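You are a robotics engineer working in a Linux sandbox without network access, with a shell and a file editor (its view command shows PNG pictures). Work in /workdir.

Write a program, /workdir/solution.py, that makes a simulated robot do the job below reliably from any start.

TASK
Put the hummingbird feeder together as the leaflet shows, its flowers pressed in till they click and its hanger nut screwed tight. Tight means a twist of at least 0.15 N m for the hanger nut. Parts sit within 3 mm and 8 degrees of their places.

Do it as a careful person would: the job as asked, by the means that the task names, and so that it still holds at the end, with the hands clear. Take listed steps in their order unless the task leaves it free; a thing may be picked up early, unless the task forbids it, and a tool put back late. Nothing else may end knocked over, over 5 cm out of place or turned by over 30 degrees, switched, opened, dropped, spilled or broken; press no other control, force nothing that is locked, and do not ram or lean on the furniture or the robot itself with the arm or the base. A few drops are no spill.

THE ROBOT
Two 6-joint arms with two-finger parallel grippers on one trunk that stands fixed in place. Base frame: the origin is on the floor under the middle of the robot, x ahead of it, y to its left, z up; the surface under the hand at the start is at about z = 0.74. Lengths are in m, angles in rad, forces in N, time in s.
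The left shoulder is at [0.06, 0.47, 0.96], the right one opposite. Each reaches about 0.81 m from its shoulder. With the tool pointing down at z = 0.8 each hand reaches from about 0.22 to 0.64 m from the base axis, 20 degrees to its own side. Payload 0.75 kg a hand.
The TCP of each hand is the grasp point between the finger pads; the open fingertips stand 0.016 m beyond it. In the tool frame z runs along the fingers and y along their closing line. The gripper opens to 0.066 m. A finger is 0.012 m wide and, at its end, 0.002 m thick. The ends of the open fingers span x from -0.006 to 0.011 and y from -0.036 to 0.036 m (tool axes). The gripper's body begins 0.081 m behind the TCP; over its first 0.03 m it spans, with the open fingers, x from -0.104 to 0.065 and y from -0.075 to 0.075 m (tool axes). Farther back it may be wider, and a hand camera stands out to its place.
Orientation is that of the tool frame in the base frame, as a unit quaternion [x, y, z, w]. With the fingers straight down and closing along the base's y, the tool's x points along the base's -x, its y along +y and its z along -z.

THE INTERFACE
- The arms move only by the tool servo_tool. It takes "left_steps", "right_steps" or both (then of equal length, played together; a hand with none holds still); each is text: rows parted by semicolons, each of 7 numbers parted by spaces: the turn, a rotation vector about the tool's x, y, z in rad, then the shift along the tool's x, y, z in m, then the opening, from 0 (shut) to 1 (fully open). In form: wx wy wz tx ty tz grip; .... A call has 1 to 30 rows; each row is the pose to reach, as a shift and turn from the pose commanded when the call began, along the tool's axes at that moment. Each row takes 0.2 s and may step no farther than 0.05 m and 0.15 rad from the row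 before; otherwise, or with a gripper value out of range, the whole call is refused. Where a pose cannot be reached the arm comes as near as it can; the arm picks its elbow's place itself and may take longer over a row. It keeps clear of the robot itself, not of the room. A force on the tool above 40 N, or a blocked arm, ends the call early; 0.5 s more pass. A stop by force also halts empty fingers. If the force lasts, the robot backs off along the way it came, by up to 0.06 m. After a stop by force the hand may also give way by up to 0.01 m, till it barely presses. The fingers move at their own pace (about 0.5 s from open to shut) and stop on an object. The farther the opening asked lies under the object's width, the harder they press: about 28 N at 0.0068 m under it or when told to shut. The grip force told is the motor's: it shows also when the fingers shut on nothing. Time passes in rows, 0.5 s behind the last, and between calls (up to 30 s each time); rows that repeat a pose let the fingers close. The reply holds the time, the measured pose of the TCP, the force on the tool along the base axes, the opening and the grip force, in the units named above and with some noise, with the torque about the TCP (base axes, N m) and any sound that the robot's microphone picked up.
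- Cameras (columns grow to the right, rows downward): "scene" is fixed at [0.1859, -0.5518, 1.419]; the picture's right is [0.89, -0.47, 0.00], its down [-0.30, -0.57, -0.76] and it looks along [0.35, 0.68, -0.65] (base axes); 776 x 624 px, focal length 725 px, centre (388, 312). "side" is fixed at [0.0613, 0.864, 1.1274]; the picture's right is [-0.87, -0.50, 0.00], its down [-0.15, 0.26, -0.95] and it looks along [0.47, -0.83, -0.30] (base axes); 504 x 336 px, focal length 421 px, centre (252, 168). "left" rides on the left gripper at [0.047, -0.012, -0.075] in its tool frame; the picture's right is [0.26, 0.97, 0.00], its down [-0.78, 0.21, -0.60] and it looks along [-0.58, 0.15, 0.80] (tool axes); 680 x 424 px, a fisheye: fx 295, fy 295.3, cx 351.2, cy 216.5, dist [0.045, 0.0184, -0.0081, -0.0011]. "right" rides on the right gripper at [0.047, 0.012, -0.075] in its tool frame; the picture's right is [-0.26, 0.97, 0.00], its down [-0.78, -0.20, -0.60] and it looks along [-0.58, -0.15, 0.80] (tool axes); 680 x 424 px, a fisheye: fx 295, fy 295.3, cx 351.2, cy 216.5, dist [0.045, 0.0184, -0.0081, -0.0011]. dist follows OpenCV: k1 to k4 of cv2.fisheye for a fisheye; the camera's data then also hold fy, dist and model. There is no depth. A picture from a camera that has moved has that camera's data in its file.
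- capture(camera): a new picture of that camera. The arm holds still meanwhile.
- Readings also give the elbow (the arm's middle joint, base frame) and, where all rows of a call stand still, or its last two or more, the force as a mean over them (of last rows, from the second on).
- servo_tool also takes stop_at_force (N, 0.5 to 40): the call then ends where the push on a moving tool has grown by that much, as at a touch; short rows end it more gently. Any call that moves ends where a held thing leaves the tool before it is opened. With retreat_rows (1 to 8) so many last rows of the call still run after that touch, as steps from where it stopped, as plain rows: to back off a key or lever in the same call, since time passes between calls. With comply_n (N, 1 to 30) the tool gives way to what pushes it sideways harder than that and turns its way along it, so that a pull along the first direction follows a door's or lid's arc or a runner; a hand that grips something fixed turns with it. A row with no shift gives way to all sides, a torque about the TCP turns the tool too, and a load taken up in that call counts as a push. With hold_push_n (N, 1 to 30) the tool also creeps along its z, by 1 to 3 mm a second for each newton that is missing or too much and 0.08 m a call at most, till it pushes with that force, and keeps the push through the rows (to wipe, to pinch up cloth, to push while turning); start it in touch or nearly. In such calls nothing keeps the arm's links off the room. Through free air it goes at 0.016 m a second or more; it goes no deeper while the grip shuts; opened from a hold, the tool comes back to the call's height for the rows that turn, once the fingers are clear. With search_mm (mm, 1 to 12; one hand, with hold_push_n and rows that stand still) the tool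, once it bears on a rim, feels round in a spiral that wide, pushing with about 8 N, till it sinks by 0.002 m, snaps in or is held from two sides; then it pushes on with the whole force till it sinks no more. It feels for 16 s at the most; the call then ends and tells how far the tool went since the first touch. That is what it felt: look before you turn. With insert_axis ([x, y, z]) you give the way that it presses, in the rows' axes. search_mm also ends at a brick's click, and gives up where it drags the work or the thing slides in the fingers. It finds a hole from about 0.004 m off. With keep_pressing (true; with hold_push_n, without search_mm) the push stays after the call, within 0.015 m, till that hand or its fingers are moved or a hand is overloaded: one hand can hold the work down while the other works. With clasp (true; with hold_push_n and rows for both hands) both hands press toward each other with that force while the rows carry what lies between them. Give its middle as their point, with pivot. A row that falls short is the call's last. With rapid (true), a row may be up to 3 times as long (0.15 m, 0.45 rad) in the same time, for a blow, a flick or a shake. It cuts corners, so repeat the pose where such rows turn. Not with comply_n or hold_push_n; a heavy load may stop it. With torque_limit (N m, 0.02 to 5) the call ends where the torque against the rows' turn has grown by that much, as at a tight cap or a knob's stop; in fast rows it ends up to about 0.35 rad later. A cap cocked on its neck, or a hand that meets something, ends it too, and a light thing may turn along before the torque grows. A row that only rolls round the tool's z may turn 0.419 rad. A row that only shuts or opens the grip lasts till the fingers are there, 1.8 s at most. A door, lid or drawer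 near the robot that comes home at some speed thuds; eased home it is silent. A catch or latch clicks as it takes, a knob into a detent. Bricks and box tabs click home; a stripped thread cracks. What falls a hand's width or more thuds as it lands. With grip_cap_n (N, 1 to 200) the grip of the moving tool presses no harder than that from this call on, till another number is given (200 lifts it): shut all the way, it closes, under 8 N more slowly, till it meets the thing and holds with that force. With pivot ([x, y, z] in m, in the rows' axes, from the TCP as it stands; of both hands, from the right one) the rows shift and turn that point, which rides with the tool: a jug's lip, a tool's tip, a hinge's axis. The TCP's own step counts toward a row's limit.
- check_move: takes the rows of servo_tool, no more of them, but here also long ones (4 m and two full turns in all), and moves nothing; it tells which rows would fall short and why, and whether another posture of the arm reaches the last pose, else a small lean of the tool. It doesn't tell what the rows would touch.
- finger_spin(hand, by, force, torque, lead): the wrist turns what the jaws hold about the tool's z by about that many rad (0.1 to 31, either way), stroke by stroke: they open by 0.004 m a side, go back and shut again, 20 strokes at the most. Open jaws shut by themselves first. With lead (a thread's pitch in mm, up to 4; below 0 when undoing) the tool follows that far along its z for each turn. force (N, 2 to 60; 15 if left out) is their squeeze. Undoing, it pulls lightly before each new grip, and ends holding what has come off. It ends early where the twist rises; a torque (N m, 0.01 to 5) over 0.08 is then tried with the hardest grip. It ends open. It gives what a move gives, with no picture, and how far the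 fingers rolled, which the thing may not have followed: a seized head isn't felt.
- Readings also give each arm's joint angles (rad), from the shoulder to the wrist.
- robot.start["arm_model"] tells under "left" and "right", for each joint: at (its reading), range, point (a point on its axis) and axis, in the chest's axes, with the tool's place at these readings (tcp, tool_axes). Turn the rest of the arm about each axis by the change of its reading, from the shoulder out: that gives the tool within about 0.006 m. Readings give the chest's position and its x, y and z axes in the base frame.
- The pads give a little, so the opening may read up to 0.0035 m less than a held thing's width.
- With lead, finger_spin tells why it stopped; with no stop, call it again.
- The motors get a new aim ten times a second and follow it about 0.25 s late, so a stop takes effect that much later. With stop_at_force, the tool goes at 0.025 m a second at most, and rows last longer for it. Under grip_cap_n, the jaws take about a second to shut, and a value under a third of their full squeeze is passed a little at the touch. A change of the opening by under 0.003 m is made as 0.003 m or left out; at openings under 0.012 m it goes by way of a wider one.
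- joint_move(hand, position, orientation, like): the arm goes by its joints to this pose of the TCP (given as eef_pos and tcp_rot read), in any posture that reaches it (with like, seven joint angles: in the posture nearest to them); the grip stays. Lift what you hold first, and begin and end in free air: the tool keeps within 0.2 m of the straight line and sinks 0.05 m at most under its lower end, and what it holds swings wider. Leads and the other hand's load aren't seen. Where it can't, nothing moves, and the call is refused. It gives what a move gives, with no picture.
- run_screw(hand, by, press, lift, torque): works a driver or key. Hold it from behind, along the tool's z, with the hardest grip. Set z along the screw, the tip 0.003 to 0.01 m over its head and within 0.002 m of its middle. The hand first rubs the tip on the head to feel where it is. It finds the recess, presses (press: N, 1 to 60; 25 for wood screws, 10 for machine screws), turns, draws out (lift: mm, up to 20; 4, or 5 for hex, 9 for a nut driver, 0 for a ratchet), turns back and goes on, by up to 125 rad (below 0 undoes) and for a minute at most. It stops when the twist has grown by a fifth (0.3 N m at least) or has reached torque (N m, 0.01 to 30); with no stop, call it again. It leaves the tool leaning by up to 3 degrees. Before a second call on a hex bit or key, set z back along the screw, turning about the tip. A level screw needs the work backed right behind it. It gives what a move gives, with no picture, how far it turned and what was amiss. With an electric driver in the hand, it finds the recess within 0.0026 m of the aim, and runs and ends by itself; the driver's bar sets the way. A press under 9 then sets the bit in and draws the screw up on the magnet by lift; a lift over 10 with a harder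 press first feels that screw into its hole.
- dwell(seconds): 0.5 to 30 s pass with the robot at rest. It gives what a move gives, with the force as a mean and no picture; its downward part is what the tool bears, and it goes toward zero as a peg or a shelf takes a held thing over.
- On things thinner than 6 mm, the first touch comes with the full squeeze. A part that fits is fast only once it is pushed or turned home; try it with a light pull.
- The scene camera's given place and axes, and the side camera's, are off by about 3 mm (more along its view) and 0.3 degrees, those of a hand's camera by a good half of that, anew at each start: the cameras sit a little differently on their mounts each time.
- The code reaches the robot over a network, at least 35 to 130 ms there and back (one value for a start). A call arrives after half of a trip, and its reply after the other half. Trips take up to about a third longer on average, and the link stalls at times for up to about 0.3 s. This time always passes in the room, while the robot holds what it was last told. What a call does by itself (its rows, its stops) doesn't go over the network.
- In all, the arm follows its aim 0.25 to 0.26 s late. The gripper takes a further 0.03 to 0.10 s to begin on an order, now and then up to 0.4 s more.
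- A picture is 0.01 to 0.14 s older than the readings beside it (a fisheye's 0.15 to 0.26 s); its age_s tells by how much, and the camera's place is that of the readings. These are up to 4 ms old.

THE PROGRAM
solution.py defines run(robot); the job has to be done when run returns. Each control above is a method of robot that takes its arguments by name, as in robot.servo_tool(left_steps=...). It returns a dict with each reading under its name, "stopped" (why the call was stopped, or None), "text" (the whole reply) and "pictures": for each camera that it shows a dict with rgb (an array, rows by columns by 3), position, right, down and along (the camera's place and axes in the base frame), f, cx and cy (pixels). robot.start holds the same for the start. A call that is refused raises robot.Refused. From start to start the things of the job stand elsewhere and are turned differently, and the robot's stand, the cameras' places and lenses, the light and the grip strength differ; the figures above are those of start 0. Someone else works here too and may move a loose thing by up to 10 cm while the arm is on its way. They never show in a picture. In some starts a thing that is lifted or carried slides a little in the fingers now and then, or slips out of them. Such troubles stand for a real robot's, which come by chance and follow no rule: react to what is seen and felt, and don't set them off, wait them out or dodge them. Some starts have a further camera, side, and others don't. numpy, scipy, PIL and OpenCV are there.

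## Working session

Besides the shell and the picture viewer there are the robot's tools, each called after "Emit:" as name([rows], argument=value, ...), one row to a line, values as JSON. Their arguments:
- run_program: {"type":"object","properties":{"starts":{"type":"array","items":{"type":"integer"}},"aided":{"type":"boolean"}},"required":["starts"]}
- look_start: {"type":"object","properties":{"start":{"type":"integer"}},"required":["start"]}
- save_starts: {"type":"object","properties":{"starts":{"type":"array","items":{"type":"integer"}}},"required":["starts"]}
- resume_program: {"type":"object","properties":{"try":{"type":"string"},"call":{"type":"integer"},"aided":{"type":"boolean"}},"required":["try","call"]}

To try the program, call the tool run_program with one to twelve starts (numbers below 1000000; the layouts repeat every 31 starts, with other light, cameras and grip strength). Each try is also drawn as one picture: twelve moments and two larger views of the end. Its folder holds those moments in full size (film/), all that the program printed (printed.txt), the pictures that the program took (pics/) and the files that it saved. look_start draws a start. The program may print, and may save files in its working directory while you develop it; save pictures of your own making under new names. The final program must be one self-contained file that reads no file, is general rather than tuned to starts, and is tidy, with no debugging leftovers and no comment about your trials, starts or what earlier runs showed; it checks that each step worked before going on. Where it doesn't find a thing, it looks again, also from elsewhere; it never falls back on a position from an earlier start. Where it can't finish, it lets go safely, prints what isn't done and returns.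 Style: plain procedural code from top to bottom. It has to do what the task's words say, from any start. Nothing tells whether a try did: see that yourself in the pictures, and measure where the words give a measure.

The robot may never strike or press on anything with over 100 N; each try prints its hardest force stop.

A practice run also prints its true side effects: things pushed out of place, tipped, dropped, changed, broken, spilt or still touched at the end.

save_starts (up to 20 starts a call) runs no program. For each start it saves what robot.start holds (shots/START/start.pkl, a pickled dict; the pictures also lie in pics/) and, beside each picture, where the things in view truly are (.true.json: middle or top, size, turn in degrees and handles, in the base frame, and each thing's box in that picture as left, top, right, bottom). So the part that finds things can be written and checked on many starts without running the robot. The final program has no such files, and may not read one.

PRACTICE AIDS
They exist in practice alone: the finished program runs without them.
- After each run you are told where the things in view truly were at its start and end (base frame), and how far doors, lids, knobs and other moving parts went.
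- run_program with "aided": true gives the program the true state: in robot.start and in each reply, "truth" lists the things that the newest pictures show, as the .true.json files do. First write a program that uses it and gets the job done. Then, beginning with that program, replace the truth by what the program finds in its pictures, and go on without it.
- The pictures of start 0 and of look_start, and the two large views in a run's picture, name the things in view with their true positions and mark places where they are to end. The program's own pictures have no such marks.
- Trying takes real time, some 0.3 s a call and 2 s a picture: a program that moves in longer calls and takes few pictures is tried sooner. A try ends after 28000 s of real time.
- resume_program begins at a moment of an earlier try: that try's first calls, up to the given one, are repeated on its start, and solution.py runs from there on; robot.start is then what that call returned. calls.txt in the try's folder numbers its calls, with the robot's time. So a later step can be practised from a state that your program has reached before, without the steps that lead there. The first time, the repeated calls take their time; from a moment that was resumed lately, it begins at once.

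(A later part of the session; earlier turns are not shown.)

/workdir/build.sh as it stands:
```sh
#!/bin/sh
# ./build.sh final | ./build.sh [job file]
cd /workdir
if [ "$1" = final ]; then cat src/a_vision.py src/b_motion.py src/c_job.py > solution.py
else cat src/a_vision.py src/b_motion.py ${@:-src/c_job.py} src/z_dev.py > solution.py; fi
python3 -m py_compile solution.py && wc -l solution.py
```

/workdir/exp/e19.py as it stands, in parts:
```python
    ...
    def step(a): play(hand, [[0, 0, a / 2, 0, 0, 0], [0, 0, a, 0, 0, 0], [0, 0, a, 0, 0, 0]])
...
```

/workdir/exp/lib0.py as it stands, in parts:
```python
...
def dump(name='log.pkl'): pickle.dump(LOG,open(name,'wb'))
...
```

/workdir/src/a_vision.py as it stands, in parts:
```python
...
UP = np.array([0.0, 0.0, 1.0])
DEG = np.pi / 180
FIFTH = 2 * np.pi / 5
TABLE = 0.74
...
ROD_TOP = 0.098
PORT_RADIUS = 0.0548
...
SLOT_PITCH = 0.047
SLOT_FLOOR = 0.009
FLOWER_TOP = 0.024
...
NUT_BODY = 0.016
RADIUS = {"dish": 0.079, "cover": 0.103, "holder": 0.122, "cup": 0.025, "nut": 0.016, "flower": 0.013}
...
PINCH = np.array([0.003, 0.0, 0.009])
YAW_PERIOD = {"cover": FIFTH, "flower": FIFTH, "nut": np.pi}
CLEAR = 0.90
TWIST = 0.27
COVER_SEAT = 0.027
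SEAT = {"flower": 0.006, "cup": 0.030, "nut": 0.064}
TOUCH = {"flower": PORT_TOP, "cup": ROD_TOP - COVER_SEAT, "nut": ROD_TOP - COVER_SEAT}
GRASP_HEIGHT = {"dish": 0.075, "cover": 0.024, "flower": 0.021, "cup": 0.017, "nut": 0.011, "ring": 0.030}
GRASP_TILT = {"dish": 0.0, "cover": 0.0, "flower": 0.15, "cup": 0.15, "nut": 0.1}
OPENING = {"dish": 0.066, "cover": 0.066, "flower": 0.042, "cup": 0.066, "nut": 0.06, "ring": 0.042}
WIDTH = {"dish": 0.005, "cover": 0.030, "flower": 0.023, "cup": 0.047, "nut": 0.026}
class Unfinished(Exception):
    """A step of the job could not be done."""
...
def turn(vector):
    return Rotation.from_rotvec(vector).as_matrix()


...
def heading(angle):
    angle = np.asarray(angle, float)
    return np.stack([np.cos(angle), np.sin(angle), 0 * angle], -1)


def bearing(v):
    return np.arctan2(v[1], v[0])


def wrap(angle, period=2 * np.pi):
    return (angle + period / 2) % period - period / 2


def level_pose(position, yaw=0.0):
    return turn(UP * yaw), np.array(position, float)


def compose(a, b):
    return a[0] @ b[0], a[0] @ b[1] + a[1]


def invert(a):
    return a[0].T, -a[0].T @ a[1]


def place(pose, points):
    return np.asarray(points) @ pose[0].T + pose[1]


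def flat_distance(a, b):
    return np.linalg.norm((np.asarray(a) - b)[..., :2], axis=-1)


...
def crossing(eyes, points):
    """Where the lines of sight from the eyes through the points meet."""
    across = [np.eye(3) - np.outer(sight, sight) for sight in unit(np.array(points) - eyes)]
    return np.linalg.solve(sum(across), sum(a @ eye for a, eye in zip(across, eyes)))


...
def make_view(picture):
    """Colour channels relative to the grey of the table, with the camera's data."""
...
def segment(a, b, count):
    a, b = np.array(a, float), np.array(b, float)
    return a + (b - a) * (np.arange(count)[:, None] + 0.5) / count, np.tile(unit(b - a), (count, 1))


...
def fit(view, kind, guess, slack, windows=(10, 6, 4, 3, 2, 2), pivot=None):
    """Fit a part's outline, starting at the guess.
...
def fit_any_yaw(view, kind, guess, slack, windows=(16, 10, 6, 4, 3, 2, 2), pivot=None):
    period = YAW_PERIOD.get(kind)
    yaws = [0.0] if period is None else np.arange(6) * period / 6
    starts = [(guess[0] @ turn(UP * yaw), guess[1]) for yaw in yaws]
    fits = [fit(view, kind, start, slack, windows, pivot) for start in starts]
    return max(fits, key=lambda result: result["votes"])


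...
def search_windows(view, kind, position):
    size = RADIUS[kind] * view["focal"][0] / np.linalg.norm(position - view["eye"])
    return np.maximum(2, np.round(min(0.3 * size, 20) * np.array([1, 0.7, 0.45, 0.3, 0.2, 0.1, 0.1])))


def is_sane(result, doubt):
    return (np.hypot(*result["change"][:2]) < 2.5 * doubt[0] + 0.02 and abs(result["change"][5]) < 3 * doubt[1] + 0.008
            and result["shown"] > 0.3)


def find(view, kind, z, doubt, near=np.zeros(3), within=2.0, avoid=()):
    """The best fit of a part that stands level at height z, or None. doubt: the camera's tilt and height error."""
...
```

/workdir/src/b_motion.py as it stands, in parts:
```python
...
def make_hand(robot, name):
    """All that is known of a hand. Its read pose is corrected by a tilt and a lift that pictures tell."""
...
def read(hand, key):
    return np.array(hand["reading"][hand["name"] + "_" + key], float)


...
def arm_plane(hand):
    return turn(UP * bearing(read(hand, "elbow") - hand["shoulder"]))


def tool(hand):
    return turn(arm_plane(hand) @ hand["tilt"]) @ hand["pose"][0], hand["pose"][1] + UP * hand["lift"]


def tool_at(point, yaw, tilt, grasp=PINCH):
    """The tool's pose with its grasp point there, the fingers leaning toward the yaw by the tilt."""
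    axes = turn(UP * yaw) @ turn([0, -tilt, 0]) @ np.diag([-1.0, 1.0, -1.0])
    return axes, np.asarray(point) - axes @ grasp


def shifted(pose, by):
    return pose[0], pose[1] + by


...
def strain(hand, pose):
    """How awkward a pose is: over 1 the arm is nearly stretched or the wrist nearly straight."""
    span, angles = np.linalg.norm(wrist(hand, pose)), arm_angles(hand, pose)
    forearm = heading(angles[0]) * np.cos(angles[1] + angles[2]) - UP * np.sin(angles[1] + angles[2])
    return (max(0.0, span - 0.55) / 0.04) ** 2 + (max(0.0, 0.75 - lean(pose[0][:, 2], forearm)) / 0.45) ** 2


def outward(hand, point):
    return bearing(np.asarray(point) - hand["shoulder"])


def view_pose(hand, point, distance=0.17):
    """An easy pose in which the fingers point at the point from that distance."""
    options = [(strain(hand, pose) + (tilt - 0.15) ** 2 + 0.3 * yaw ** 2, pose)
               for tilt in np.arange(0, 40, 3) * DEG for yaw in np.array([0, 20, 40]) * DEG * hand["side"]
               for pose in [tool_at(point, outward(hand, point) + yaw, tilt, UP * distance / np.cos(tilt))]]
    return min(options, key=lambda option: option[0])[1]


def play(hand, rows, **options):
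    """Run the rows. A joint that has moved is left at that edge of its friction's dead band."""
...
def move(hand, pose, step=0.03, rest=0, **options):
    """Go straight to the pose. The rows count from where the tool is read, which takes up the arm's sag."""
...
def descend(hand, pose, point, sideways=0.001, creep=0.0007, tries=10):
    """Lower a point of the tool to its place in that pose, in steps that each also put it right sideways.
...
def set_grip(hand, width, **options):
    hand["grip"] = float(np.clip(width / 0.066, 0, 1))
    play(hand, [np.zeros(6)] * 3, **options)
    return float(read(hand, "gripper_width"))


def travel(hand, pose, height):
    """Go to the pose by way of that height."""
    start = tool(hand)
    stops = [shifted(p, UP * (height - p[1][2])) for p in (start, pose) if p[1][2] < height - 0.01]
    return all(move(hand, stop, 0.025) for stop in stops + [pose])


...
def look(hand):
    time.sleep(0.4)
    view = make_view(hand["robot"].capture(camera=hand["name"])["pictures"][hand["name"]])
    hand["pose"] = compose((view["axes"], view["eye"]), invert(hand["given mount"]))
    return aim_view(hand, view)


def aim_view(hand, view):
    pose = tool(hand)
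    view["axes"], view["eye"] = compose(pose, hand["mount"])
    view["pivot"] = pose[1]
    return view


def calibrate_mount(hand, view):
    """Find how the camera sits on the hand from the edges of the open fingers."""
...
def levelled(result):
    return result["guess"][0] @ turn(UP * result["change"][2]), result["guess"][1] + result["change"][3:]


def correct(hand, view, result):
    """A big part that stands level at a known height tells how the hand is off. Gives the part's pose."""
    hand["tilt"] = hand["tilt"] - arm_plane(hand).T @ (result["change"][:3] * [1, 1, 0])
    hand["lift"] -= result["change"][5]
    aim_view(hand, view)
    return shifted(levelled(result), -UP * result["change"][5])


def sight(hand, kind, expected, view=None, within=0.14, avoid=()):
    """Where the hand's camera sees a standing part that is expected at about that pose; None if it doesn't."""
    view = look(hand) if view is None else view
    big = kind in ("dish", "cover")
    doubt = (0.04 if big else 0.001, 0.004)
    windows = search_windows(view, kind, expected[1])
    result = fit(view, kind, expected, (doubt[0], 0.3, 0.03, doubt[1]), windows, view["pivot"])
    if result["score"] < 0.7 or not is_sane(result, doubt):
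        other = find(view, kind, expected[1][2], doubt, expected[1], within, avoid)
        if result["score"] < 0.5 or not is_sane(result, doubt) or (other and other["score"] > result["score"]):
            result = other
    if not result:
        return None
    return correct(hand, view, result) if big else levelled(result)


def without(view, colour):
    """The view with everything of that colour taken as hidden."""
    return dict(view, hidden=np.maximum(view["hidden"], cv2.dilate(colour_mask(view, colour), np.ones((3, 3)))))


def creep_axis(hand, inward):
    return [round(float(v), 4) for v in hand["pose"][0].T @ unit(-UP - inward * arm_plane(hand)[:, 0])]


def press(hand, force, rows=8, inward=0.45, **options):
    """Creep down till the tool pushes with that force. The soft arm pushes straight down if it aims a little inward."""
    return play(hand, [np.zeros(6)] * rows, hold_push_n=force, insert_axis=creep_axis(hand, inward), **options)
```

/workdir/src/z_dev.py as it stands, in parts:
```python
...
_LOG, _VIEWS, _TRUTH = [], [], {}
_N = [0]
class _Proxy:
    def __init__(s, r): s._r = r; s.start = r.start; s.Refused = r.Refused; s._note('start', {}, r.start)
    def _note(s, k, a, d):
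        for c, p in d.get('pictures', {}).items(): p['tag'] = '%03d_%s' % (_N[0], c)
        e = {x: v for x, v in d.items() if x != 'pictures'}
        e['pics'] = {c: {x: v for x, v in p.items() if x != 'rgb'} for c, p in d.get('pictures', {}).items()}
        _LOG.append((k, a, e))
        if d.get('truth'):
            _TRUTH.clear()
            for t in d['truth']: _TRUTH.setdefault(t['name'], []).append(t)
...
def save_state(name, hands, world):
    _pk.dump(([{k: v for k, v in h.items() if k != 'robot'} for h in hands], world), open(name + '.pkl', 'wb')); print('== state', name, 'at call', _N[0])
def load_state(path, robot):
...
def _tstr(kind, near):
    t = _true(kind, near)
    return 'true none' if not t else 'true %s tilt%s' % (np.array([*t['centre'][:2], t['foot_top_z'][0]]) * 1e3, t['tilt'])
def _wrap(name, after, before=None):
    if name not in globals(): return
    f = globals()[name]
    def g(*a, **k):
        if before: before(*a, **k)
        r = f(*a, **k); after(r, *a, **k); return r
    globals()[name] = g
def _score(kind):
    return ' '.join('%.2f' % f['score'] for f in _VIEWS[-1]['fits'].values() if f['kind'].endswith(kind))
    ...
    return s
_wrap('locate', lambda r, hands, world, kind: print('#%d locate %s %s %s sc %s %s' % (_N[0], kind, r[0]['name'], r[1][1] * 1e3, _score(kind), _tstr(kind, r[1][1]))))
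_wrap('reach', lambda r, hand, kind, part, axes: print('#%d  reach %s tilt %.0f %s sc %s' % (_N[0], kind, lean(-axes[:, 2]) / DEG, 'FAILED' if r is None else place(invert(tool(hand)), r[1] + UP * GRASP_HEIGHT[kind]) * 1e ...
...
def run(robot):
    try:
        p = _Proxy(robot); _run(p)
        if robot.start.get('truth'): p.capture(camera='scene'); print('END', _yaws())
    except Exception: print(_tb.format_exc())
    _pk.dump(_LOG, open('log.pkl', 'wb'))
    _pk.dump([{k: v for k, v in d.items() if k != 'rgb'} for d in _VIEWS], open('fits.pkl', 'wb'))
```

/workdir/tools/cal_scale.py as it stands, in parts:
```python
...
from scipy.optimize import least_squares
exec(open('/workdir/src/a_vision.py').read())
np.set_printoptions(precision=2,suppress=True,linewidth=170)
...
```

View /workdir/view/g.png

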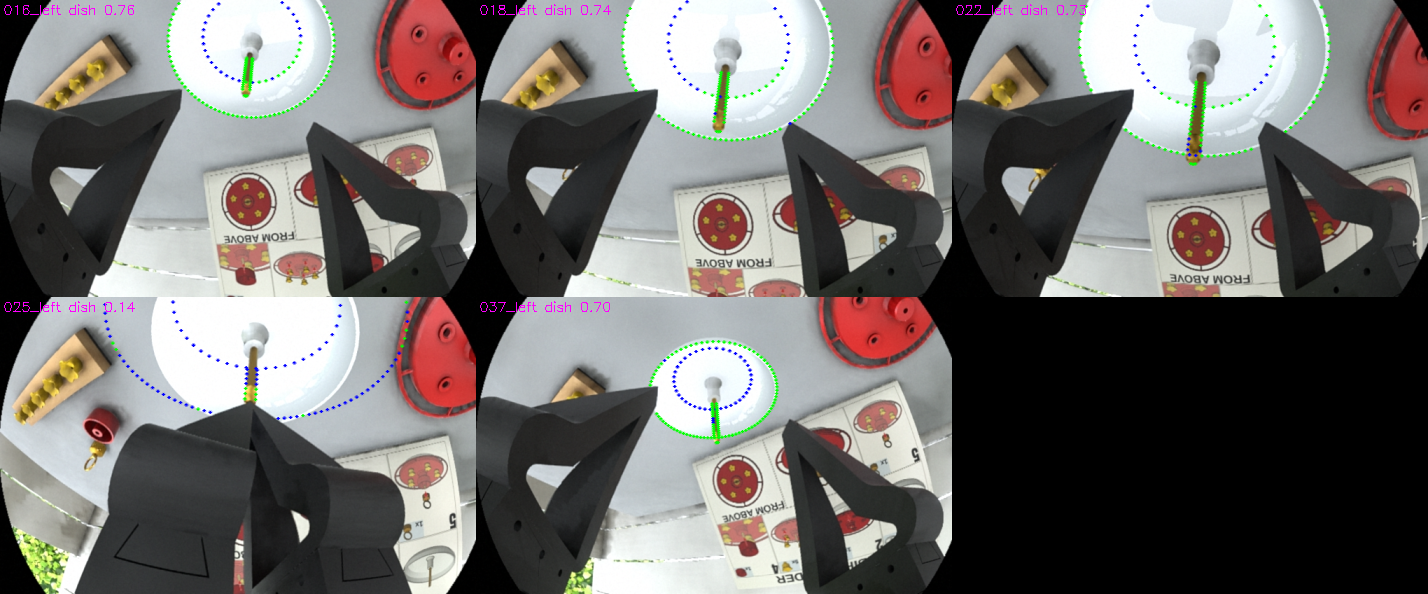

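```bash
cd /workdir
cp -r src src_028
python3 - <<'EOF'
p='/workdir/src/a_vision.py'; s=open(p).read()
s=s.replace("CLEAR = 0.90","CLEAR = 0.92").replace('"flower": 0.021, "cup": 0.017','"flower": 0.022, "cup": 0.017')
open(p,'w').write(s)

p='/workdir/src/b_motion.py'; s=open(p).read()
i=s.index('    windows = search_windows(view, kind, expected[1])'); j=s.index('def without')
s=s[:i]+'''    slack, windows = (doubt[0], 0.3, 0.03, doubt[1]), search_windows(view, kind, expected[1])
    result = fit(view, kind, expected, slack, windows, view["pivot"])
    if result["score"] < 0.65 or not is_sane(result, doubt):
        others = [fit_any_yaw(view, kind, expected, slack, windows, view["pivot"]),
                  find(view, kind, expected[1][2], doubt, expected[1], within, avoid)]
        result = max((other for other in others if other and is_sane(other, doubt) and other["score"] > 0.42),
                     key=lambda other: other["score"], default=None)
    if not result:
        return None
    return correct(hand, view, result) if big else levelled(result)


'''+s[j:]
open(p,'w').write(s)
EOF
cat > src/c_job.py <<'EOF'


def roll(hand, angle, step, **options):
    """Turn the tool about its own axis; a positive angle is clockwise from above."""
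    count = int(abs(angle) / step) + 1
    return play(hand, [[0, 0, angle * min(k / count, 1), 0, 0, 0] for k in range(1, min(count + 1, 30) + 1)], **options)


def ease(hand):
    """Take the push off the tool."""
    press(hand, 1, 6)
    play(hand, [[0, 0, 0, *np.array(creep_axis(hand, 0.45)) * -0.004]])


def let_go(hand, opening):
    ease(hand)
    set_grip(hand, opening)


def rise(hand, by):
    return move(hand, shifted(tool(hand), UP * by), 0.012)


def park(hand):
    goal = tool_at([0.28, 0.42 * hand["side"], 1.0], 0.0, 0.0)
    if np.linalg.norm(tool(hand)[1] - goal[1]) > 0.04:
        travel(hand, goal, CLEAR)


def choose_hand(hands, *points):
    """The hand that has the shorter way to the points. The other one gets out of the way."""
    near, far = sorted(hands, key=lambda hand: flat_distance(points, hand["shoulder"]).max())
    park(far)
    return near


# ---------------------------------------------------------------- finding the parts

def foot_height(world, kind):
    return TABLE + {"flower": SLOT_FLOOR, "cover": COVER_SEAT * world["covered"]}.get(kind, 0.0)


def look_alikes(world, kind):
    """Places where a patch of that part's colour is something else."""
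    return [(world["cover"][1], RADIUS["cover"])] if kind in ("flower", "cup", "nut") and "cover" in world else []


def guesses(hands, world, kind):
    """Where the part may stand: where it was last seen, then what the fixed camera shows, then what the hands find."""
    z, avoid = foot_height(world, kind), look_alikes(world, kind)
    last = world.get(kind, level_pose([0.45, 0.0, z]))
    if kind in world:
        yield last
    for hand in hands:
        park(hand)
    scene = make_view(hands[0]["robot"].capture(camera="scene")["pictures"]["scene"])
    result = find(scene, kind, z, (0.002, 0.001), last[1], avoid=avoid)
    if result:
        yield levelled(result)
    spots = [np.array([x, y, TABLE]) for x in (0.33, 0.55) for y in (-0.3, -0.1, 0.1, 0.35)]
    for spot in sorted(spots, key=lambda spot: flat_distance(spot, last[1])):
        hand = choose_hand(hands, spot)
        travel(hand, view_pose(hand, spot, 0.22), CLEAR)
        result = find(look(hand), kind, z, (0.02, 0.005), last[1], avoid=avoid)
        if result:
            yield levelled(result)


def locate(hands, world, kind, *targets):
    """Bring a hand over a standing part. Gives the hand and the part's pose as that hand sees it."""
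    z = foot_height(world, kind)
    for guess in guesses(hands, world, kind):
        pose = guess
        for _ in range(3):
            aim = pose[1] * [1, 1, 0] + UP * z
            hand = choose_hand(hands, aim, *targets)
            hand["grip"] = 1.0
            travel(hand, view_pose(hand, aim), CLEAR)
            pose = sight(hand, kind, (pose[0], aim), avoid=look_alikes(world, kind))
            if pose is None:
                break
            if flat_distance(pose[1], aim) < 0.06:
                world[kind] = pose[0], pose[1] * [1, 1, 0] + UP * z
                return hand, pose
    raise Unfinished(f"the {kind} was not found standing on the table")


def survey(hands, world):
    """Calibrate both hand cameras and get a first idea of where the parts are."""
    for hand in hands:
        travel(hand, tool_at([0.33, 0.02 + 0.24 * hand["side"], 0.99], 0.0, 0.0), CLEAR)
        calibrate_mount(hand, look(hand))
    scene = make_view(hands[0]["robot"].capture(camera="scene")["pictures"]["scene"])
    for kind in ("cover", "dish", "holder", "cup", "nut"):
        result = find(scene, kind, TABLE, (0.002, 0.001), avoid=look_alikes(world, kind))
        if result:
            world[kind] = levelled(result)
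    locate(hands, world, "holder")
    ends = place(world["holder"], [[k * SLOT_PITCH, 0, SLOT_FLOOR] for k in (-2, 2)])
    world["flower"] = level_pose(max(ends, key=lambda end: end[1]))


def site_cost(hands, world, points):
    """How bad the places are for the feeder: it should stand free, within easy reach of both hands."""
    things = [*place(world["holder"], segment([-0.11, 0, 0], [0.11, 0, 0], 12)[0])]
    things += [world[kind][1] for kind in ("cup", "nut") if kind in world]
    room = flat_distance(points[:, None], np.array(things)).min(1)
    if "cover" in world:
        room = np.minimum(room, flat_distance(points, world["cover"][1]) - 0.06)
    reach_left, reach_right = (flat_distance(points, hand["shoulder"]) for hand in hands)
    return reach_right + 2 * np.maximum(0, reach_left - 0.54) + 2 * np.maximum(0, 0.15 - room)


def choose_site(hands, world):
    grid = np.stack(np.meshgrid(np.arange(0.305, 0.46, 0.005), np.arange(-0.01, 0.25, 0.005), [TABLE]), -1).reshape(-1, 3)
    return grid[np.argmin(site_cost(hands, world, grid))]


# ---------------------------------------------------------------- picking up and putting down

def is_holding(hand):
    return hand["grip"] == 0 and read(hand, "gripper_width") > 0.002


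def plan_grasp(hand, kind, part, target):
    """The tool's axes for a grasp that is easy both at the part and at its target."""
    options = []
    for tilt in np.arange(0, 41, 2.5) * DEG:
        there = min(strain(hand, tool_at(target, outward(hand, target) + yaw * hand["side"], tilt)) for yaw in (0.3, 0.8))
        for yaw in np.arange(-60, 61, 10) * DEG:
            pose = tool_at(part[1] + UP * GRASP_HEIGHT[kind], outward(hand, part[1]) + yaw, tilt)
            cost = strain(hand, pose) + there + 4 * (tilt - GRASP_TILT[kind]) ** 2 + 0.2 * (yaw - 0.3 * hand["side"]) ** 2
            if kind == "nut":
                cost += 2 * max(0.0, abs(pose[0][:, 1] @ part[0][:, 0]) - 0.3) ** 2
            options.append((cost, pose[0]))
    return min(options, key=lambda option: option[0])[1]


def reach(hand, kind, part, axes):
    """Bring the open fingers round the part, looking at each step. Gives its pose, or None if it has gone."""
    def grasp_pose(back):
        return axes, part[1] + UP * GRASP_HEIGHT[kind] - axes @ (PINCH + UP * back)

    hand["grip"] = OPENING[kind] / 0.066
    move(hand, grasp_pose(0.075), 0.02)
    for back in (0.028, 0.0, 0.0):
        seen = sight(hand, kind, part, within=0.02)
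        if seen is None or flat_distance(seen[1], part[1]) > 0.025:
            return None
        part = seen
        if back:
            move(hand, grasp_pose(back), 0.015, 1)
        elif not descend(hand, grasp_pose(0.0), PINCH, 0.0015):
            return None
    return part


def refit(hand, kind, view):
    """Measure how the part lies in the fingers, in which it may have slid. Tells whether it was recognised."""
    shape = "free flower" if kind == "flower" else kind
    now = tool(hand)
    guess, pivot = compose(now, hand["grasped"]), place(now, PINCH)
    slack = (0.03, 0.1, 0.003, 0.002) if kind == "cover" else (0.004, 0.1, 0.002, 0.0002)
    best = fit(view, shape, guess, slack, (10, 6, 4, 3, 2, 2), pivot)
    if best["score"] < 0.55:
        for angle, drop in ((0.0, 0.0), (-0.2, 0.0), (0.2, 0.0), (0.0, 0.007)):
            swing = turn(now[0][:, 1] * angle)
            start = swing @ guess[0], pivot + swing @ (guess[1] - pivot) - UP * drop
            other = fit(view, shape, start, (0.12, 0.2, 0.008, 0.008), (22, 16, 10, 6, 4, 3, 2, 2), pivot)
            slid = np.linalg.norm(other["pose"][1] - guess[1]) > 0.004 or best["score"] < 0.4
            best = other if slid and other["score"] > best["score"] + 0.08 else best
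    if best["score"] > 0.35:
        hand["held"] = compose(invert(now), best["pose"])
    return best["score"] > 0.35


def pick(hands, world, kind, target):
    """Find the part and lift it. Gives the hand that holds it."""
    for _ in range(5):
        hand, part = locate(hands, world, kind, target)
        part = reach(hand, kind, part, plan_grasp(hand, kind, part, target))
        if part is not None:
            hand["held"] = compose(invert(tool(hand)), part)
            hand["held"][1][1] -= place(hand["held"], UP * GRASP_HEIGHT[kind])[1]
            hand["grasped"], hand["source"] = hand["held"], part[1]
            width = set_grip(hand, 0.0)
            if abs(width - WIDTH[kind]) < 0.15 * WIDTH[kind] + 0.002:
                rise(hand, 0.035)
                if is_holding(hand) and (refit(hand, kind, look(hand)) or kind == "flower"):
                    return hand
                if is_holding(hand):
                    sink(hand)
            set_grip(hand, OPENING[kind])
        move(hand, shifted(tool(hand), tool(hand)[0][:, 2] * -0.05), 0.015)
    raise Unfinished(f"the {kind} could not be picked up")


def held_pose(hand):
    return compose(tool(hand), hand["held"])


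def holding_at(hand, position, yaw):
    """The tool's pose that has the held part level at that position."""
    return compose(level_pose(position, yaw), invert(hand["held"]))


def plan_yaw(hand, position, yaws=np.arange(0, 360, 10) * DEG):
    """Of the part's possible yaws at that position, the one that is easiest for the arm."""
    def cost(yaw):
        pose = holding_at(hand, position, yaw)
        return strain(hand, pose) + 0.3 * wrap(bearing(-pose[0][:, 0]) - outward(hand, position) - 0.4 * hand["side"]) ** 2
    return min(yaws, key=cost)


def carry(hand, position, yaw, clearance):
    """Take the held part to the position, with its foot that far over the table on the way."""
    pose = holding_at(hand, position, yaw)
    travel(hand, pose, TABLE + clearance + pose[1][2] - position[2])
    return is_holding(hand)


def sink(hand):
    """Let the tool creep down till it or what it holds rests on something."""
    for _ in range(8):
        before, holding = hand["pose"][1][2], is_holding(hand)
        press(hand, 3, 10, 0.12)
        if before - hand["pose"][1][2] < 0.006 or holding != is_holding(hand):
            break


def put_down(hand, position, clearance):
    yaw = plan_yaw(hand, position)
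    if carry(hand, position + UP * 0.02, yaw, clearance):
        descend(hand, holding_at(hand, position + UP * 0.008, yaw), hand["held"][1], 0.004)
        if is_holding(hand):
            sink(hand)
            ease(hand)
    set_grip(hand, 0.066)
    rise(hand, 0.05)


def lower_onto(hand, seat, yaw, touch):
    """Lower the held part to just over the height at which it would touch if it missed, then let it sink.

    Tells whether it has gone in.
    """
    descend(hand, holding_at(hand, seat + UP * (touch + 0.003), yaw), hand["held"][1], 0.0008)
    if is_holding(hand):
        sink(hand)
    return is_holding(hand) and -0.008 < held_pose(hand)[1][2] - seat[2] < min(0.55 * touch, 0.012)


def misses(hand, size):
    """Sideways offsets for one try after the other."""
    return np.array([[0, 0, 0], [0, 0, 0], [-1, 0, 0], [1, 0, 0], [0, 1, 0], [0, -1, 0]]) @ arm_plane(hand).T * size


# ---------------------------------------------------------------- the steps of the leaflet

def bring_dish(hands, world):
    """Stand the dish where both hands can work on it."""
    for _ in range(5):
        site = choose_site(hands, world)
        if "dish" in world and flat_distance(world["dish"][1], site) < 0.03:
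            dish = locate(hands, world, "dish")[1]
            here, best = site_cost(hands, world, np.array([dish[1], site]))
            if here < best + 0.05 and dish[1][0] > 0.275:
                return
        hand = pick(hands, world, "dish", site + UP * GRASP_HEIGHT["dish"])
        put_down(hand, site, 0.06)
        world["dish"] = level_pose(site)
    raise Unfinished("the dish could not be brought within reach")


def fit_cover(hands, world):
    """The cover hides the rod from the hand that holds it. So that hand sights the rod beforehand, from the
    very pose it will come back to, and the other hand watches that the dish stays where it is."""
    left, right = hands
    touch = ROD_TOP - COVER_SEAT - 0.0067
    for _ in range(4):
        bring_dish(hands, world)
        park(right)
        facing = outward(left, world["dish"][1]) + 0.4
        travel(left, tool_at(world["dish"][1] + UP * 0.135, facing, 0.0), CLEAR)
        dish = sight(left, "dish", world["dish"])
        if dish is None:
            continue
        sighted = left["tilt"], left["lift"]
        seat = dish[1] + UP * COVER_SEAT
        pick([left], world, "cover", seat + UP * 0.1)
        left["tilt"], left["lift"] = sighted
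        yaw = min(np.arange(0, 360, 2) * DEG, key=lambda yaw: abs(wrap(bearing(-holding_at(left, seat, yaw)[0][:, 0]) - facing)))
        if not carry(left, seat + UP * (touch + 0.045), yaw, 0.13):
            continue
        side = heading(outward(right, seat) + 0.25)
        travel(right, tool_at(dish[1] - 0.2 * side + UP * 0.18, bearing(side), 0.3), CLEAR)
        watched = sight(dict(right), "dish", dish)
        park(right)
        if watched is not None and flat_distance(watched[1], dish[1]) < 0.04:
            for offset in misses(left, 0.005)[1:]:
                refit(left, "cover", look(left))
                if lower_onto(left, seat + offset, yaw, touch):
                    world["cover"], world["covered"] = level_pose(seat, yaw), True
                    let_go(left, 0.066)
                    rise(left, 0.075)
                    return
                if not is_holding(left):
                    break
                move(left, holding_at(left, seat + UP * (touch + 0.025), yaw), 0.01)
        if is_holding(left):
            put_down(left, left["source"], 0.13)
    raise Unfinished("the cover is not on the rod")


def seat_of(world, kind, port=0):
    """The position of a seated part's foot, and the yaws that it may have there."""
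    cover = world["cover"]
    if kind == "flower":
        yaws = bearing(cover[0][:, 0]) + np.arange(5) * FIFTH
        return place(cover, heading(port * FIFTH) * PORT_RADIUS + UP * SEAT[kind]), yaws
    return cover[1] + UP * SEAT[kind], np.arange(0, 360, 10) * DEG


def note_feeder(world, before, cover):
    """Take the cover's new pose, with the ports numbered as before."""
    yaw = bearing(before[0][:, 0])
    world["cover"] = level_pose(cover[1], yaw + wrap(bearing(cover[0][:, 0]) - yaw, FIFTH))


def see_feeder(hand, world, view):
    cover = sight(hand, "cover", world["cover"], without(view, "yellow"))
    if cover is not None:
        note_feeder(world, world["cover"], cover)
        aim_view(hand, view)
    return cover is not None


def inspect(hands, world, *targets):
    """Look at the feeder from above. Gives the hand and its view."""
    before = world["cover"]
    hand, cover = locate(hands, world, "cover", *targets)
    note_feeder(world, before, cover)
    return hand, aim_view(hand, hand["view"])


def is_seated(view, world, kind, port=0):
    seat, yaws = seat_of(world, kind, port)
    result = fit_any_yaw(view, kind, level_pose(seat, yaws[0]), (0.001, 0.3, 0.003, 0.002), (8, 6, 4, 3, 2, 2))
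    return result["score"] > 0.42 and flat_distance(result["pose"][1], seat) < 0.006


def hover(hand, world, kind, port):
    """Bring the held part close over its seat, by what the camera shows on the way. Gives the seat and the yaw."""
    touch = TOUCH[kind] - SEAT[kind]
    seat, yaws = seat_of(world, kind, port)
    yaw = plan_yaw(hand, seat, yaws)
    distance = 0.0 if flat_distance(held_pose(hand)[1], seat) < 0.02 else 0.05
    for _ in range(6):
        axis = holding_at(hand, seat, yaw)[0][:, 2]
        position = seat + UP * (touch + 0.025)
        if distance:
            position = position + axis / axis[2] * max(distance, TABLE + 0.13 - position[2])
        if not carry(hand, position, yaw, 0.13 if distance else 0.0):
            return None
        view, before = look(hand), seat
        seen = see_feeder(hand, world, view)
        refit(hand, kind, view)
        seat, yaws = seat_of(world, kind, port)
        yaw = min(yaws, key=lambda other: abs(wrap(other - yaw)))
        if seen and not distance and flat_distance(seat, before) < 0.012:
            return seat, yaw
        distance = min(distance + 0.05, 0.15) if not seen else 0.05 * (flat_distance(seat, before) > 0.04)
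    raise Unfinished("the feeder is not to be seen")


def press_home(hand, is_in):
    """Press a flower till it clicks, feeling for the hole if it stands on the port's collar."""
    for force, feel in ((17, not is_in), (20, False), (26, False)):
        if not hand["clicked"] and is_holding(hand):
            press(hand, force, 5, 0.0, search_mm=5) if feel else press(hand, force, 8)
    return hand["clicked"]


def insert(hand, world, kind, port=0):
    """Put the held part into its place on the cover and let go. Tells whether that is done; if not, the hand is empty."""
    touch = TOUCH[kind] - SEAT[kind]
    for offset in misses(hand, 0.0025):
        found = hover(hand, world, kind, port)
        if found is None:
            return False
        seat, yaw = found
        hand["clicked"] = False
        done = is_in = lower_onto(hand, seat + offset, yaw, touch)
        if kind == "flower":
            done = press_home(hand, is_in)
            is_in = done or held_pose(hand)[1][2] - seat[2] < 0.55 * touch
        if is_in or not is_holding(hand):
            let_go(hand, OPENING[kind])
            rise(hand, 0.05)
            return done
        ease(hand)
        rise(hand, 0.02)
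    raise Unfinished(f"the {kind} would not go into its place")


def push_flower(hand, world, port):
    """Press a flower that stands loose in its port with the fingertips. Tells whether it clicked."""
    tips = np.array([0.004, 0.0, 0.016])
    top = seat_of(world, "flower", port)[0] + UP * FLOWER_TOP
    axes = view_pose(hand, top, 0.016)[0]
    hand["grip"], hand["clicked"] = 0.017 / 0.066, False
    move(hand, (axes, top - axes @ (tips + UP * 0.06)), 0.02)
    if see_feeder(hand, world, look(hand)):
        top = seat_of(world, "flower", port)[0] + UP * FLOWER_TOP
        move(hand, (axes, top + UP * 0.025 - axes @ tips), 0.015)
        descend(hand, (axes, top + UP * 0.004 - axes @ tips), tips)
        sink(hand)
        for force in (18, 26):
            if not hand["clicked"]:
                press(hand, force)
        ease(hand)
    rise(hand, 0.06)
    return hand["clicked"]


def fit_flowers(hands, world):
    inspect(hands, world, world["flower"][1])
    ports = sorted(range(5), key=lambda port: -flat_distance(seat_of(world, "flower", port)[0], hands[1]["shoulder"]))
    for port in ports:
        for _ in range(3):
            seat = seat_of(world, "flower", port)[0]
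            hand = pick(hands, world, "flower", seat + UP * GRASP_HEIGHT["flower"])
            if insert(hand, world, "flower", port):
                break
            hand, view = inspect(hands, world, seat)
            if is_seated(view, world, "flower", port):
                if not any(push_flower(hand, world, port) for _ in range(2)):
                    print("A flower is in its port, but no click was heard.")
                break
        else:
            raise Unfinished("a flower keeps slipping")
    view = inspect(hands, world)[1]
    if not all(is_seated(view, world, "flower", port) for port in ports):
        print("Not all of the flowers are seen in their ports.")


def fit_on_rod(hands, world, kind):
    for _ in range(3):
        hand = pick(hands, world, kind, seat_of(world, kind)[0] + UP * GRASP_HEIGHT[kind])
        if insert(hand, world, kind) or is_seated(inspect(hands, world)[1], world, kind):
            return
    raise Unfinished(f"the {kind} is not on the rod")


def turn_to(hand, facing, angle):
    """Roll the tool till its yaw lies that far from the facing."""
    roll(hand, wrap(bearing(-tool(hand)[0][:, 0]) - facing - angle / 2) - angle / 2, 0.35)


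def measure_nut(hand, nut, facing):
    """The nut's pose from two views half a turn apart, which ends with the wrist wound back. None if it isn't seen."""
    eyes, shoulders = [], []
    for angle in (-np.pi / 2, np.pi / 2):
        if abs(wrap(bearing(-tool(hand)[0][:, 0]) - facing - angle)) > 0.7:
            turn_to(hand, facing, angle)
        view = look(hand)
        result = fit_any_yaw(view, "nut", nut, (0.001, 0.3, 0.004, 0.002), (14, 10, 6, 4, 3, 2, 2))
        if result["score"] < 0.33:
            return None
        nut = levelled(result)
        eyes.append(view["eye"])
        shoulders.append(nut[1] + UP * NUT_BODY)
    return nut[0], crossing(eyes, shoulders) - UP * NUT_BODY


def screw_nut(hands, world):
    """Run the nut down by its ring in half turns, then tighten it. The push keeps the dish from turning along."""
    hand = choose_hand(hands, world["cover"][1])
    facing = outward(hand, world["cover"][1])
    tips, turned, nut = UP * 0.016, 0.0, None
    for _ in range(30):
        if nut is None:
            hand["grip"] = OPENING["ring"] / 0.066
            travel(hand, tool_at(seat_of(world, "nut")[0] + UP * 0.085, facing, 0.0, tips), CLEAR + 0.02)
            see_feeder(hand, world, look(hand))
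            nut = level_pose(seat_of(world, "nut")[0])
            move(hand, tool_at(nut[1] + UP * 0.06, facing, 0.0, tips), 0.01)
        nut = measure_nut(hand, nut, facing)
        if nut is None:
            continue
        angle = wrap(bearing(nut[0][:, 0]) - facing - 0.6, np.pi) + 0.6
        goal = tool_at(nut[1] + UP * GRASP_HEIGHT["ring"], facing + angle, 0.0, tips)
        turn_to(hand, facing, angle)
        error = tool(hand)[1] - goal[1]
        if error[2] < 0.006 and (error[2] < -0.0015 or flat_distance(error, 0.0) > 0.0015):
            move(hand, shifted(goal, UP * 0.012), 0.01)
        descend(hand, goal, tips)
        set_grip(hand, 0.0)
        push = 6 if turned < 2 * np.pi else 12
        press(hand, push, 5)
        before = read(hand, "joint angles")[6]
        resists = roll(hand, angle + np.pi / 2, 0.25, hold_push_n=push, torque_limit=0.1)["stopped"]
        turned += read(hand, "joint angles")[6] - before
        tight = False
        if resists and turned > 6 * np.pi:
            press(hand, 25)
            tight = "torque" in (roll(hand, 0.85, 0.03, hold_push_n=25, torque_limit=TWIST)["stopped"] or "")
        let_go(hand, OPENING["ring"])
        if tight:
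            rise(hand, 0.06)
            return
    raise Unfinished("the nut is not tight")


def run(robot):
    hands = [make_hand(robot, name) for name in ("left", "right")]
    world = {"covered": False}
    try:
        survey(hands, world)
        fit_cover(hands, world)
        fit_flowers(hands, world)
        fit_on_rod(hands, world, "cup")
        fit_on_rod(hands, world, "nut")
        screw_nut(hands, world)
        print("The feeder is put together.")
    except (Unfinished, robot.Refused) as trouble:
        print("Not done:", trouble)
    for hand in hands:
        if is_holding(hand):
            put_down(hand, hand["source"], 0.14)
        park(hand)
EOF
python3 - <<'EOF'
p='/workdir/src/c_job.py'; s=open(p).read()
s=s.replace('''    near, far = sorted(hands, key=lambda hand: flat_distance(points, hand["shoulder"]).max())
    park(far)
    return near''','''    near, *others = sorted(hands, key=lambda hand: flat_distance(points, hand["shoulder"]).max())
    for other in others:
        park(other)
    return near''')
open(p,'w').write(s)
p='/workdir/src/b_motion.py'; s=open(p).read()
s=s.replace('''    view = make_view(hand["robot"].capture(camera=hand["name"])["pictures"][hand["name"]])
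''','''    hand["view"] = view = make_view(hand["robot"].capture(camera=hand["name"])["pictures"][hand["name"]])
''')
open(p,'w').write(s)
p='/workdir/src/z_dev.py'; s=open(p).read()
s=s.replace("if k != 'robot'} for h in hands]","if k not in ('robot', 'view')} for h in hands]")
s=s.replace("_wrap('locate', lambda r, hands, world, kind: print('#%d locate %s %s %s sc %s %s' % (_N[0], kind, r[0]['name'], r[1][1] * 1e3, _score(kind), _tstr(kind, r[1][1]))))",
"_wrap('locate', lambda r, hands, world, kind, *a: print('#%d locate %s %s %s sc %s %s lift %.1f tilt %s' % (_N[0], kind, r[0]['name'], r[1][1] * 1e3, _score(kind), _tstr(kind, r[1][1]), r[0]['lift'] * 1e3, r[0]['tilt'][:2] / DEG)))\n_wrap('is_seated', lambda r, view, world, kind, port=0: print('   seated?', kind, port, r, _score(kind)))\n_wrap('push_flower', lambda r, *a: print('#%d push_flower' % _N[0], r))")
s=s.replace("    _pk.dump(_LOG, open('log.pkl', 'wb'))","    _pk.dump(_LOG, open('log.pkl', 'wb'))")
# keep the reply short: details go to a file
s=s.replace("_N = [0]\n","""_N = [0]
_print = print
_OUT = []
def print(*a, **k):
    import io; b = io.StringIO(); _print(*a, file=b, **k); _OUT.append(b.getvalue())
    t = b.getvalue()
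    if globals().get('VERBOSE') or not t.startswith(('#', '  ', '==')) or 'left the tool' in t or 'FAILED' in t or 'push_flower' in t: _print(t[:300] if 'Traceback' not in t else t, end='' if t[:300].endswith('\\n') else '\\n')
""")
s+="    open('dev.txt', 'w').write(''.join(_OUT))\n"
open(p,'w').write(s)
EOF
./build.sh; python3 -m pyflakes solution.py 2>/dev/null | head
```

```text
1281 solution.py
```

Emit:
run_program(starts=[1,2,4,5], aided=true)

```text
start 1: the program ran to its end; ended at 1077 s after 726 calls; force stops 0; side effects: none; picture: runs/029_start1/film.png
truly, at the start (base frame, m): feeder dish middle [0.468, 0.126, 0.789], turned -110.0 degrees; feeder cover middle [0.567, 0.369, 0.755], turned -90.0 degrees; ant moat cup middle [0.635, -0.069, 0.754], turned -54.0 degrees; flower port middle [0.334, -0.092, 0.761], turned -63.0 degrees; flower port middle [0.355, -0.134, 0.761], turned -63.0 degrees; flower port middle [0.376, -0.176, 0.761], turned -63.0 degrees; flower port middle [0.397, -0.218, 0.761], turned -63.0 degrees; flower port middle [0.418, -0.26, 0.761], turned -63.0 degrees; hanger nut middle [0.596, -0.224, 0.766], turned -60.0 degrees; flower holder middle [0.376, -0.176, 0.749], turned -63.0 degrees
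truly, at the end (base frame, m): feeder dish middle [0.307, 0.075, 0.789], turned -84.0 degrees; feeder cover middle [0.307, 0.074, 0.782], turned -86.0 degrees; ant moat cup middle [0.308, 0.075, 0.811], turned -16.0 degrees; flower port middle [0.287, 0.125, 0.784], turned 56.0 degrees; flower port middle [0.253, 0.071, 0.784], turned 63.0 degrees; flower port middle [0.348, 0.109, 0.784], turned 57.0 degrees; flower port middle [0.293, 0.022, 0.784], turned -14.0 degrees; flower port middle [0.352, 0.045, 0.784], turned -14.0 degrees; hanger nut middle [0.307, 0.075, 0.852], turned 34.0 degrees; flower holder middle [0.37, -0.178, 0.749], turned -64.0 degrees
Not done: the nut is not tight
END rel 118 dish -84

start 2: the program ran to its end; ended at 1151 s after 727 calls; force stops 0; side effects: none; picture: runs/029_start2/film.png
truly, at the start (base frame, m): feeder dish middle [0.492, 0.105, 0.789], turned -61.0 degrees; feeder cover middle [0.45, 0.359, 0.755], turned -101.0 degrees; ant moat cup middle [0.626, -0.114, 0.754], turned -112.0 degrees; flower port middle [0.327, -0.088, 0.761], turned -61.0 degrees; flower port middle [0.35, -0.129, 0.761], turned -61.0 degrees; flower port middle [0.373, -0.17, 0.761], turned -61.0 degrees; flower port middle [0.396, -0.211, 0.761], turned -61.0 degrees; flower port middle [0.419, -0.252, 0.761], turned -61.0 degrees; hanger nut middle [0.489, -0.12, 0.766], turned -61.0 degrees; flower holder middle [0.373, -0.17, 0.749], turned -61.0 degrees
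truly, at the end (base frame, m): feeder dish middle [0.288, 0.067, 0.789], turned 133.0 degrees; feeder cover middle [0.288, 0.067, 0.782], turned 58.0 degrees; ant moat cup middle [0.288, 0.067, 0.811], turned 96.0 degrees; flower port middle [0.275, 0.015, 0.784], turned -159.0 degrees; flower port middle [0.334, 0.039, 0.784], turned -135.0 degrees; flower port middle [0.234, 0.063, 0.784], turned -158.0 degrees; flower port middle [0.33, 0.102, 0.784], turned -158.0 degrees; flower port middle [0.268, 0.117, 0.784], turned -157.0 degrees; hanger nut middle [0.288, 0.067, 0.852], turned -145.0 degrees; flower holder middle [0.37, -0.171, 0.749], turned -61.0 degrees
#158 push_flower True
Not done: the nut is not tight
END rel 82 dish 133

start 4: the program ran to its end; ended at 1148 s after 748 calls; force stops 0; side effects: none; picture: runs/029_start4/film.png
truly, at the start (base frame, m): feeder dish middle [0.539, 0.089, 0.789], turned -106.0 degrees; feeder cover middle [0.45, 0.352, 0.755], turned -119.0 degrees; ant moat cup middle [0.462, -0.105, 0.754], turned -111.0 degrees; flower port middle [0.369, 0.0, 0.761], turned -96.0 degrees; flower port middle [0.364, -0.046, 0.761], turned -96.0 degrees; flower port middle [0.36, -0.093, 0.761], turned -96.0 degrees; flower port middle [0.355, -0.14, 0.761], turned -96.0 degrees; flower port middle [0.35, -0.187, 0.761], turned -96.0 degrees; hanger nut middle [0.669, -0.201, 0.766], turned -114.0 degrees; flower holder middle [0.36, -0.093, 0.749], turned -96.0 degrees
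truly, at the end (base frame, m): feeder dish middle [0.304, 0.16, 0.789], turned 70.0 degrees; feeder cover middle [0.305, 0.159, 0.782], turned 4.0 degrees; ant moat cup middle [0.305, 0.16, 0.811], turned 109.0 degrees; flower port middle [0.254, 0.139, 0.784], turned 75.0 degrees; flower port middle [0.308, 0.106, 0.784], turned 76.0 degrees; flower port middle [0.333, 0.205, 0.784], turned 147.0 degrees; flower port middle [0.27, 0.201, 0.784], turned 152.0 degrees; flower port middle [0.357, 0.146, 0.784], turned 149.0 degrees; hanger nut middle [0.304, 0.16, 0.852], turned 33.0 degrees; flower holder middle [0.357, -0.091, 0.749], turned -95.0 degrees
Not done: the nut is not tight
END rel -37 dish 70

start 5: the program ran to its end; ended at 1268 s after 850 calls; force stops 0; side effects: none; picture: runs/029_start5/film.png
truly, at the start (base frame, m): feeder dish middle [0.515, 0.124, 0.789], turned -89.0 degrees; feeder cover middle [0.448, 0.38, 0.755], turned -103.0 degrees; ant moat cup middle [0.597, -0.022, 0.754], turned -50.0 degrees; flower port middle [0.365, -0.033, 0.761], turned -76.0 degrees; flower port middle [0.377, -0.079, 0.761], turned -76.0 degrees; flower port middle [0.389, -0.124, 0.761], turned -76.0 degrees; flower port middle [0.401, -0.17, 0.761], turned -76.0 degrees; flower port middle [0.412, -0.215, 0.761], turned -76.0 degrees; hanger nut middle [0.637, -0.205, 0.766], turned -121.0 degrees; flower holder middle [0.389, -0.124, 0.749], turned -76.0 degrees
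truly, at the end (base frame, m): feeder dish middle [0.304, 0.094, 0.789], turned 154.0 degrees; feeder cover middle [0.305, 0.094, 0.782], turned 117.0 degrees; ant moat cup middle [0.305, 0.094, 0.811], turned -153.0 degrees; flower port middle [0.343, 0.056, 0.784], turned -169.0 degrees; flower port middle [0.28, 0.046, 0.784], turned -98.0 degrees; flower port middle [0.353, 0.119, 0.784], turned -98.0 degrees; flower port middle [0.296, 0.148, 0.784], turned -105.0 degrees; flower port middle [0.251, 0.102, 0.784], turned -99.0 degrees; hanger nut middle [0.304, 0.094, 0.852], turned 117.0 degrees; flower holder middle [0.386, -0.125, 0.749], turned -75.0 degrees
#203 push_flower True
#273 push_flower True
Not done: the nut is not tight
END rel -37 dish 154
```

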